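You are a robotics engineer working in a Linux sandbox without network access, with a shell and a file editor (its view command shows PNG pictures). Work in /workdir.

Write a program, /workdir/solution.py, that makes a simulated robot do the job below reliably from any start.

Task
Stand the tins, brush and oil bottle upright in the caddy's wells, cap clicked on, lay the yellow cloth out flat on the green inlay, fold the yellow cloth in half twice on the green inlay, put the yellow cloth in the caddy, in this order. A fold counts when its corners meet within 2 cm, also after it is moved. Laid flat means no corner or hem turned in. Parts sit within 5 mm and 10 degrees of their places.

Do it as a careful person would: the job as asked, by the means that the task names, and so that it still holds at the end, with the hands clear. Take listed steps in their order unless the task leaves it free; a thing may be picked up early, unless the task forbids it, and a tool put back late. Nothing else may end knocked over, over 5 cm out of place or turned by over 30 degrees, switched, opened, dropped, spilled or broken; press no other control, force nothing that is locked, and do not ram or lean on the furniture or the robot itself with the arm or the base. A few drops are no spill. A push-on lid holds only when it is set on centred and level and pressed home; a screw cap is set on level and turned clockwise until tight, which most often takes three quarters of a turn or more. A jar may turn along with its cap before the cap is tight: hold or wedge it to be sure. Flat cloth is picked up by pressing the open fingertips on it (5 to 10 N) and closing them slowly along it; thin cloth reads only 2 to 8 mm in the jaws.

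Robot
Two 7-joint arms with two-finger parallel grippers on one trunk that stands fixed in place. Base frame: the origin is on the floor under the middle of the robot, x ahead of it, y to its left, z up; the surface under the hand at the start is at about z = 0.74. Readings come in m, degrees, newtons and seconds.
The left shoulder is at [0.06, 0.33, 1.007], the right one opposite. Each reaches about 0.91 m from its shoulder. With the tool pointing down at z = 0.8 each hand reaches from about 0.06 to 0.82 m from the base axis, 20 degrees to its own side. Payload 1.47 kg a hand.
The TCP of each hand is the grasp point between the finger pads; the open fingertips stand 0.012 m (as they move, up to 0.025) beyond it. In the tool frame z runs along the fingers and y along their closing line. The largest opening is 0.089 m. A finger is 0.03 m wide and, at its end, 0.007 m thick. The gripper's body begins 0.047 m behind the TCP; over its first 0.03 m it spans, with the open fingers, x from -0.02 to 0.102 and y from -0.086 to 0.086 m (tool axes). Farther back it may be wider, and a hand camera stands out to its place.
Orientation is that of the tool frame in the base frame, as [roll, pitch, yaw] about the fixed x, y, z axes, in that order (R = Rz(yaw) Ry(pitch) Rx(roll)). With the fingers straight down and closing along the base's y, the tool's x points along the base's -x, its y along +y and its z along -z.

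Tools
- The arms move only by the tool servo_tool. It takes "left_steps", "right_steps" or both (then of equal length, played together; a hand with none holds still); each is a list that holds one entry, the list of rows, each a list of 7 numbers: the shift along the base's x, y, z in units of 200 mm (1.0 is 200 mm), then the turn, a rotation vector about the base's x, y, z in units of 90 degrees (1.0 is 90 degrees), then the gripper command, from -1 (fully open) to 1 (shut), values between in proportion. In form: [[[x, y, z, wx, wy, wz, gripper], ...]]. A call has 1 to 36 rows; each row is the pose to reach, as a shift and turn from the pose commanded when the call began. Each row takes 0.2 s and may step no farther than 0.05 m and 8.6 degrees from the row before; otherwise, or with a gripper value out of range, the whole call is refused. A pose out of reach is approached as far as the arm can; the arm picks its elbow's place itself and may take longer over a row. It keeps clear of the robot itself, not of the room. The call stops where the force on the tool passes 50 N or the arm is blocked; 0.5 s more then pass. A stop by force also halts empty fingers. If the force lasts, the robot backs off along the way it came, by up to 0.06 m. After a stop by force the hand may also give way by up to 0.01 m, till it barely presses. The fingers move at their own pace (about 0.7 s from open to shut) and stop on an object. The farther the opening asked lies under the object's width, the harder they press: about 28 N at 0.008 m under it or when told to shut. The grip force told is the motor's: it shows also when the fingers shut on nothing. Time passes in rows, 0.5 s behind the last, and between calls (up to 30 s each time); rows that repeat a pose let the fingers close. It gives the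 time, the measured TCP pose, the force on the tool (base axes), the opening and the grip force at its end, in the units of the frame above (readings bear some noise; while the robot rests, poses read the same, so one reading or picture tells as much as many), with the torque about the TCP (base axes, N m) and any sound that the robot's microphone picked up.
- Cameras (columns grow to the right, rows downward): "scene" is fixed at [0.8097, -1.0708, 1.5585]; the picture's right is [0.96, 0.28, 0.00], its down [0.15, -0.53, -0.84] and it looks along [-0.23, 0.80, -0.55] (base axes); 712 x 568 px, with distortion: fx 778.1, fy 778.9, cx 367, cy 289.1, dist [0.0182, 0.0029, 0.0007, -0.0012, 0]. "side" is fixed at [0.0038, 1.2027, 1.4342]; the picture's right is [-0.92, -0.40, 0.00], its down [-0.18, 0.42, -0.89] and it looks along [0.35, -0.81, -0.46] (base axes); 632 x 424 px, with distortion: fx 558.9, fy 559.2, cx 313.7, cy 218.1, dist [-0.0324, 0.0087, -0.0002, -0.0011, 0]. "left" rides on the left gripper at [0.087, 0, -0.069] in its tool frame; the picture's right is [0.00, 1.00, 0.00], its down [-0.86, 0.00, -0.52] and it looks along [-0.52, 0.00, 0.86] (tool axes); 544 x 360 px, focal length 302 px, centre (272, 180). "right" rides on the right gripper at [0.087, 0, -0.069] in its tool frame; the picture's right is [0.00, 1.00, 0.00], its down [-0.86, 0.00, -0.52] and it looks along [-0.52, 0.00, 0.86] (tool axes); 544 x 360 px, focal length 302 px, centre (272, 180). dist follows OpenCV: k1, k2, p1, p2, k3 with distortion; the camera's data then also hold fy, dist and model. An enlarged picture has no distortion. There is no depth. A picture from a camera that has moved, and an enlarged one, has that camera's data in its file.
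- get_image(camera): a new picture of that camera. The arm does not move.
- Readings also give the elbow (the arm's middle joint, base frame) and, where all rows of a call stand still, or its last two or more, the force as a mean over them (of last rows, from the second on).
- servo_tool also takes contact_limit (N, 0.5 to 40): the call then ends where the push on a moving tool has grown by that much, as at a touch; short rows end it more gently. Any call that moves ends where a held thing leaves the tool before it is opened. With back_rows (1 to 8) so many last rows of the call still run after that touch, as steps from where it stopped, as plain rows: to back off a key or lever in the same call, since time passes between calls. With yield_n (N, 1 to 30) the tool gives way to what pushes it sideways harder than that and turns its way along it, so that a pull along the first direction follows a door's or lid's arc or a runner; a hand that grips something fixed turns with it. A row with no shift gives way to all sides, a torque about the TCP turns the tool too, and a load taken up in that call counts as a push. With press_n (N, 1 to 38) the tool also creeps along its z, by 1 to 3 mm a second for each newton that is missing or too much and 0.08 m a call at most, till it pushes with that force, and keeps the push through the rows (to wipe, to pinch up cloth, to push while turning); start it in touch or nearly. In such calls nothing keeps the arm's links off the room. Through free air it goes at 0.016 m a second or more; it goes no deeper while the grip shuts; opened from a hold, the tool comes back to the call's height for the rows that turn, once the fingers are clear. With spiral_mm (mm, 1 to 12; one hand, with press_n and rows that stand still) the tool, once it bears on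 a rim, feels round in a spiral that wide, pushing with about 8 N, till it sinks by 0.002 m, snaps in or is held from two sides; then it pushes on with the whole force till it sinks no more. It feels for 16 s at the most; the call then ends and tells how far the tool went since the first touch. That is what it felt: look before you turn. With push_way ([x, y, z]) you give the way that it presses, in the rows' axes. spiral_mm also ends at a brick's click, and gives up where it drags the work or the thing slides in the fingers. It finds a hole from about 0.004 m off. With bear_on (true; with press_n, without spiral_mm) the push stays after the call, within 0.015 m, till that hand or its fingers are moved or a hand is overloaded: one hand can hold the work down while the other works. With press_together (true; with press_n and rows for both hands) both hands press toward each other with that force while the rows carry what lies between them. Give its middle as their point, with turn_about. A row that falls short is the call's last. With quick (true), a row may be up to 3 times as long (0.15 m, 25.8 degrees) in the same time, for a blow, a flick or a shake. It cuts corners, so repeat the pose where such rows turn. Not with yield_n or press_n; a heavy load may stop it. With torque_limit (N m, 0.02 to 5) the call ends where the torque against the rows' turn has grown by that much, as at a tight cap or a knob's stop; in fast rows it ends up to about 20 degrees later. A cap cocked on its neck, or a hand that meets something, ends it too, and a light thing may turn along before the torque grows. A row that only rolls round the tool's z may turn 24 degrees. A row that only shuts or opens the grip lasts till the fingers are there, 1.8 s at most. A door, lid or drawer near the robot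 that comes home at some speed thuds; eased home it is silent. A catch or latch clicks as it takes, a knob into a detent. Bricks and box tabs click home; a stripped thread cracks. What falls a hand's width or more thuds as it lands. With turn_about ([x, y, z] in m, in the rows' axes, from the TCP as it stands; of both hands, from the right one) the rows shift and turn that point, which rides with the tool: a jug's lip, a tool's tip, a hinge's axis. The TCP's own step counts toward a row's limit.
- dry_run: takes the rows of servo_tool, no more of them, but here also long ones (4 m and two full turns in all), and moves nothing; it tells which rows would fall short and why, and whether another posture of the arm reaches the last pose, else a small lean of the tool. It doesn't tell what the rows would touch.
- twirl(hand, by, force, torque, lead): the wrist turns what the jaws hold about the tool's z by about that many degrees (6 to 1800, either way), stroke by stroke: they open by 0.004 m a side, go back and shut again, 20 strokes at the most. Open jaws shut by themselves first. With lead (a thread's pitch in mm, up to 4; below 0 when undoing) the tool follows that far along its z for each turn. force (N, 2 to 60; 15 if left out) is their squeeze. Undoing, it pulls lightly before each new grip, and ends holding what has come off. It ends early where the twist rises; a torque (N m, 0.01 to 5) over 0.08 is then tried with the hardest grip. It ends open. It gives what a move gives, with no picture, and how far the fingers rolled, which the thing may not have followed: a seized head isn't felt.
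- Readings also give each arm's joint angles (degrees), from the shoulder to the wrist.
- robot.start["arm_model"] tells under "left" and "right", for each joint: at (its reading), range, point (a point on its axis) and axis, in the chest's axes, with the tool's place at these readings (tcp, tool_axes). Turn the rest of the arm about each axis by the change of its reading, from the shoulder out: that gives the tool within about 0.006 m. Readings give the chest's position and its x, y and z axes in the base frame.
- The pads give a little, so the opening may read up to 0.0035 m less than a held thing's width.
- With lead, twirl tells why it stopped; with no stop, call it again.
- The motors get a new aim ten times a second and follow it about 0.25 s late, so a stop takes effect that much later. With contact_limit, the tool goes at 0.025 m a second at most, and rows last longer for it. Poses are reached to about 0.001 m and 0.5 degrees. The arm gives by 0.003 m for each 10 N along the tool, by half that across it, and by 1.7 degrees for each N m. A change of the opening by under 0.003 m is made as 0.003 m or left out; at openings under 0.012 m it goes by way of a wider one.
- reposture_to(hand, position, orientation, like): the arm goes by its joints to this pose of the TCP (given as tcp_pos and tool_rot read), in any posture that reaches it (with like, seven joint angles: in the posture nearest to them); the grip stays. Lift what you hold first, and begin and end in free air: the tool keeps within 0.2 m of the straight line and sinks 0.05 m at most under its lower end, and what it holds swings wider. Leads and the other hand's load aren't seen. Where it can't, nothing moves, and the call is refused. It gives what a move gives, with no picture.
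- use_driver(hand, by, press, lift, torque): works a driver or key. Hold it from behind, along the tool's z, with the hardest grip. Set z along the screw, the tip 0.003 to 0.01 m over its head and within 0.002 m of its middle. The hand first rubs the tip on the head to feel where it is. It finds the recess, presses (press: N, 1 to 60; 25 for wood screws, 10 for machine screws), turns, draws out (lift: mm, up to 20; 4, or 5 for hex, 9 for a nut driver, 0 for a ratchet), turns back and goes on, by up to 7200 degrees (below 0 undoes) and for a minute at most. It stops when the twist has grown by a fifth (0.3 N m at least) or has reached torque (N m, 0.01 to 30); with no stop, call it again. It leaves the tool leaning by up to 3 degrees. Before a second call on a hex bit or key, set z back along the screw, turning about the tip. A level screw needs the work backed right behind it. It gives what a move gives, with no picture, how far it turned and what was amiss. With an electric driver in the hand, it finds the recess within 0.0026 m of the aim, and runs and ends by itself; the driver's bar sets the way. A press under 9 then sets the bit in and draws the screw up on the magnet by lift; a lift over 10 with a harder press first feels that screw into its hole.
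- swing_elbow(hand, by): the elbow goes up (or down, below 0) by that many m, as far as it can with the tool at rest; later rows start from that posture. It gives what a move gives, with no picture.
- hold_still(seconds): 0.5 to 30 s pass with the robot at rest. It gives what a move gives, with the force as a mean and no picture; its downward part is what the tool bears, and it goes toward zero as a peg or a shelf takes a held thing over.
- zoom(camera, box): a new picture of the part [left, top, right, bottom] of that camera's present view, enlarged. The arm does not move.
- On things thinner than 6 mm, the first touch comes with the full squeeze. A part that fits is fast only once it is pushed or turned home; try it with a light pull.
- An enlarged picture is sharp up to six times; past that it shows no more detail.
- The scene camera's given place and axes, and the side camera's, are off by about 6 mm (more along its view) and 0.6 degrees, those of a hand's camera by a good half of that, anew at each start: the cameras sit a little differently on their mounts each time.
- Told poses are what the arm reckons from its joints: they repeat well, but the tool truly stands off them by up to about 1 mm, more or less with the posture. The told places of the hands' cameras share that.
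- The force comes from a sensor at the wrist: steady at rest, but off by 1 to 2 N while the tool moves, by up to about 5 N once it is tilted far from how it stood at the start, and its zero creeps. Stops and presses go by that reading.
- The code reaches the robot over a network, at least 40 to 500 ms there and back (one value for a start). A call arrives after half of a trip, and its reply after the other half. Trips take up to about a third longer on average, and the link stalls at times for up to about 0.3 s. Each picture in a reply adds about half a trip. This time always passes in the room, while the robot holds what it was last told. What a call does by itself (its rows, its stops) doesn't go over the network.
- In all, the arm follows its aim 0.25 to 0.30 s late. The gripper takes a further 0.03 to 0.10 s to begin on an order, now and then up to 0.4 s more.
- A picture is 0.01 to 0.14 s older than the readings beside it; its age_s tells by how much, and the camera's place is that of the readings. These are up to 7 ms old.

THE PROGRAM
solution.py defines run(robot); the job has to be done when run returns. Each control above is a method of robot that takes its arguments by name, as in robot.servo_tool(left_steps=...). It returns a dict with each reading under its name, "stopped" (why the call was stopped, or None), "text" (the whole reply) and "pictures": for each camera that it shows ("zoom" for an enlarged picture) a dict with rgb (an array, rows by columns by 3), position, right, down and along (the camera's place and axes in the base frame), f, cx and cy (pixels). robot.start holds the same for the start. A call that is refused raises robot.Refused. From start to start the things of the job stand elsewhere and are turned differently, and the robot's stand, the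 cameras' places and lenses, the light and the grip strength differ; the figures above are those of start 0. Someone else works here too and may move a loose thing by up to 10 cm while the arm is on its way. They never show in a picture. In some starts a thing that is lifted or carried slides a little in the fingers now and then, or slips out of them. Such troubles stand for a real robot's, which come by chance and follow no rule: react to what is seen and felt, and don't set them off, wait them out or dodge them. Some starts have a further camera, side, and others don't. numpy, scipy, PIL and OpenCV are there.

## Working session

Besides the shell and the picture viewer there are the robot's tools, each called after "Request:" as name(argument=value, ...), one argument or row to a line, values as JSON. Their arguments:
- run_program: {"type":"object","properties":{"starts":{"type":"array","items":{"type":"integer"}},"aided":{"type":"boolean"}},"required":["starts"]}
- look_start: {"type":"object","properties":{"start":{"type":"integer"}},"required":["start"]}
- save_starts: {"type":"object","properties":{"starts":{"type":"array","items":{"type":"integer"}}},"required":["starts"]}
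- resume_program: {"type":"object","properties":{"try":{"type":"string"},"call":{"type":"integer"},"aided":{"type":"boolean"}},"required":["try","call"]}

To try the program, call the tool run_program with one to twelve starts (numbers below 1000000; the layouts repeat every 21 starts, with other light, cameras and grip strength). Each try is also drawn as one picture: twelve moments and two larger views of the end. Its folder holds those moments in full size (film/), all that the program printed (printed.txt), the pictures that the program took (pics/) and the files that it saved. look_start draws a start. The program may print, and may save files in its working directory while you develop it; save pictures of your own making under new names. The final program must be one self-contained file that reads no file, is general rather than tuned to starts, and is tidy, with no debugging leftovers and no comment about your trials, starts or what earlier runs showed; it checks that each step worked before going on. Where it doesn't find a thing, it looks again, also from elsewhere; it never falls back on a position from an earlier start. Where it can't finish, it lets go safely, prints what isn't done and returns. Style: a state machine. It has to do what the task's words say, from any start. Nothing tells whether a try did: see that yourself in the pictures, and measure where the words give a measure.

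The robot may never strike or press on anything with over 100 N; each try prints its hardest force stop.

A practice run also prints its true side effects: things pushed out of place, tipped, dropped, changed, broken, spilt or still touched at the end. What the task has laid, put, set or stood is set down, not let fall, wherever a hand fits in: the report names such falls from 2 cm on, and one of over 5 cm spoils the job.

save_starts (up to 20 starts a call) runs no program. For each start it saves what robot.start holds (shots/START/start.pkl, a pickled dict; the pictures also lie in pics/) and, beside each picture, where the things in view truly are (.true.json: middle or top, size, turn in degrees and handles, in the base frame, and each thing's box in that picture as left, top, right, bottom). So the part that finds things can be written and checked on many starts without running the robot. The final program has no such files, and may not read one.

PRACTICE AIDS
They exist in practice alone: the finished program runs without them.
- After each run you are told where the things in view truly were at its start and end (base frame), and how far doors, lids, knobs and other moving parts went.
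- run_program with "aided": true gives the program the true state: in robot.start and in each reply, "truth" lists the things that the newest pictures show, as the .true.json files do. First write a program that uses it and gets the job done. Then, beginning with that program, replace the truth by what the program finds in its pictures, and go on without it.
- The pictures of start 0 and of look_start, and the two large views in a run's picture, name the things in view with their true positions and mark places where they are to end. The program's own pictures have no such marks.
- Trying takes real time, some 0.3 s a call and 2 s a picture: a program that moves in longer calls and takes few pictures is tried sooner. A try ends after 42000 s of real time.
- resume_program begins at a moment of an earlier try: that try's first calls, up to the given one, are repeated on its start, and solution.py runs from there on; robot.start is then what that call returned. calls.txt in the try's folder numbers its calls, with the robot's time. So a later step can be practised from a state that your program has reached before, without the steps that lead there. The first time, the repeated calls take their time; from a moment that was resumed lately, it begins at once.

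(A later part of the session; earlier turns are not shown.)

View /workdir/dev/z_ok.png

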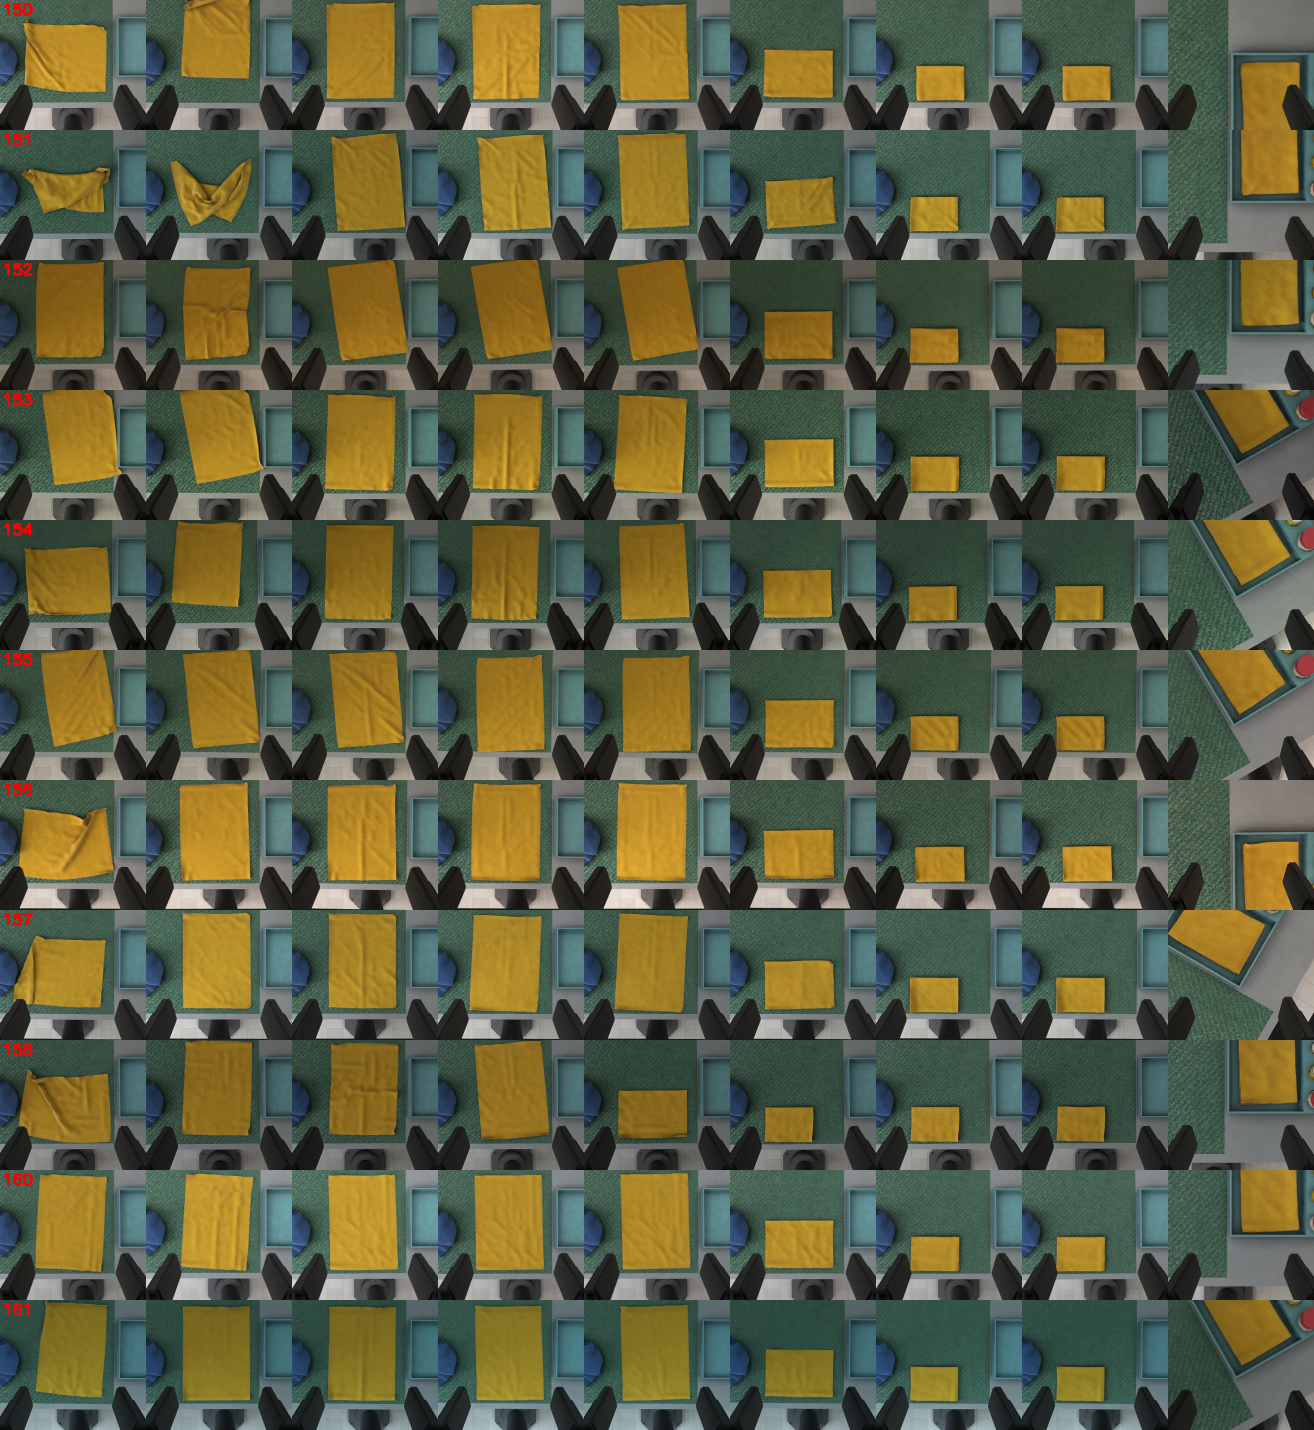

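View /workdir/dev/z_159.png

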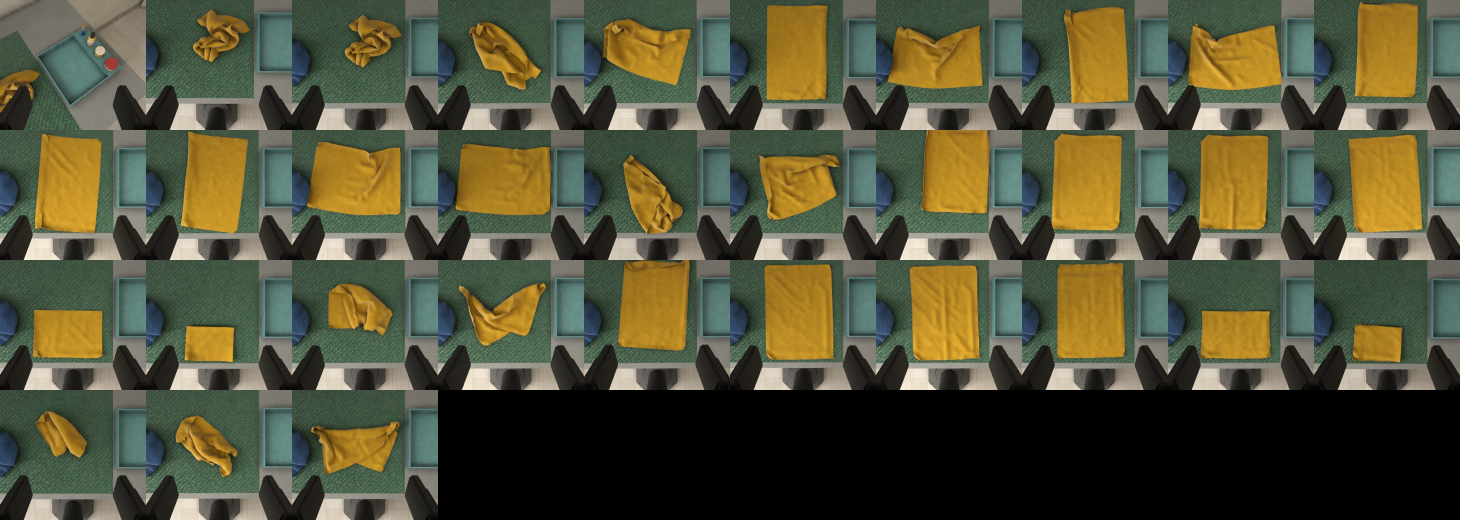

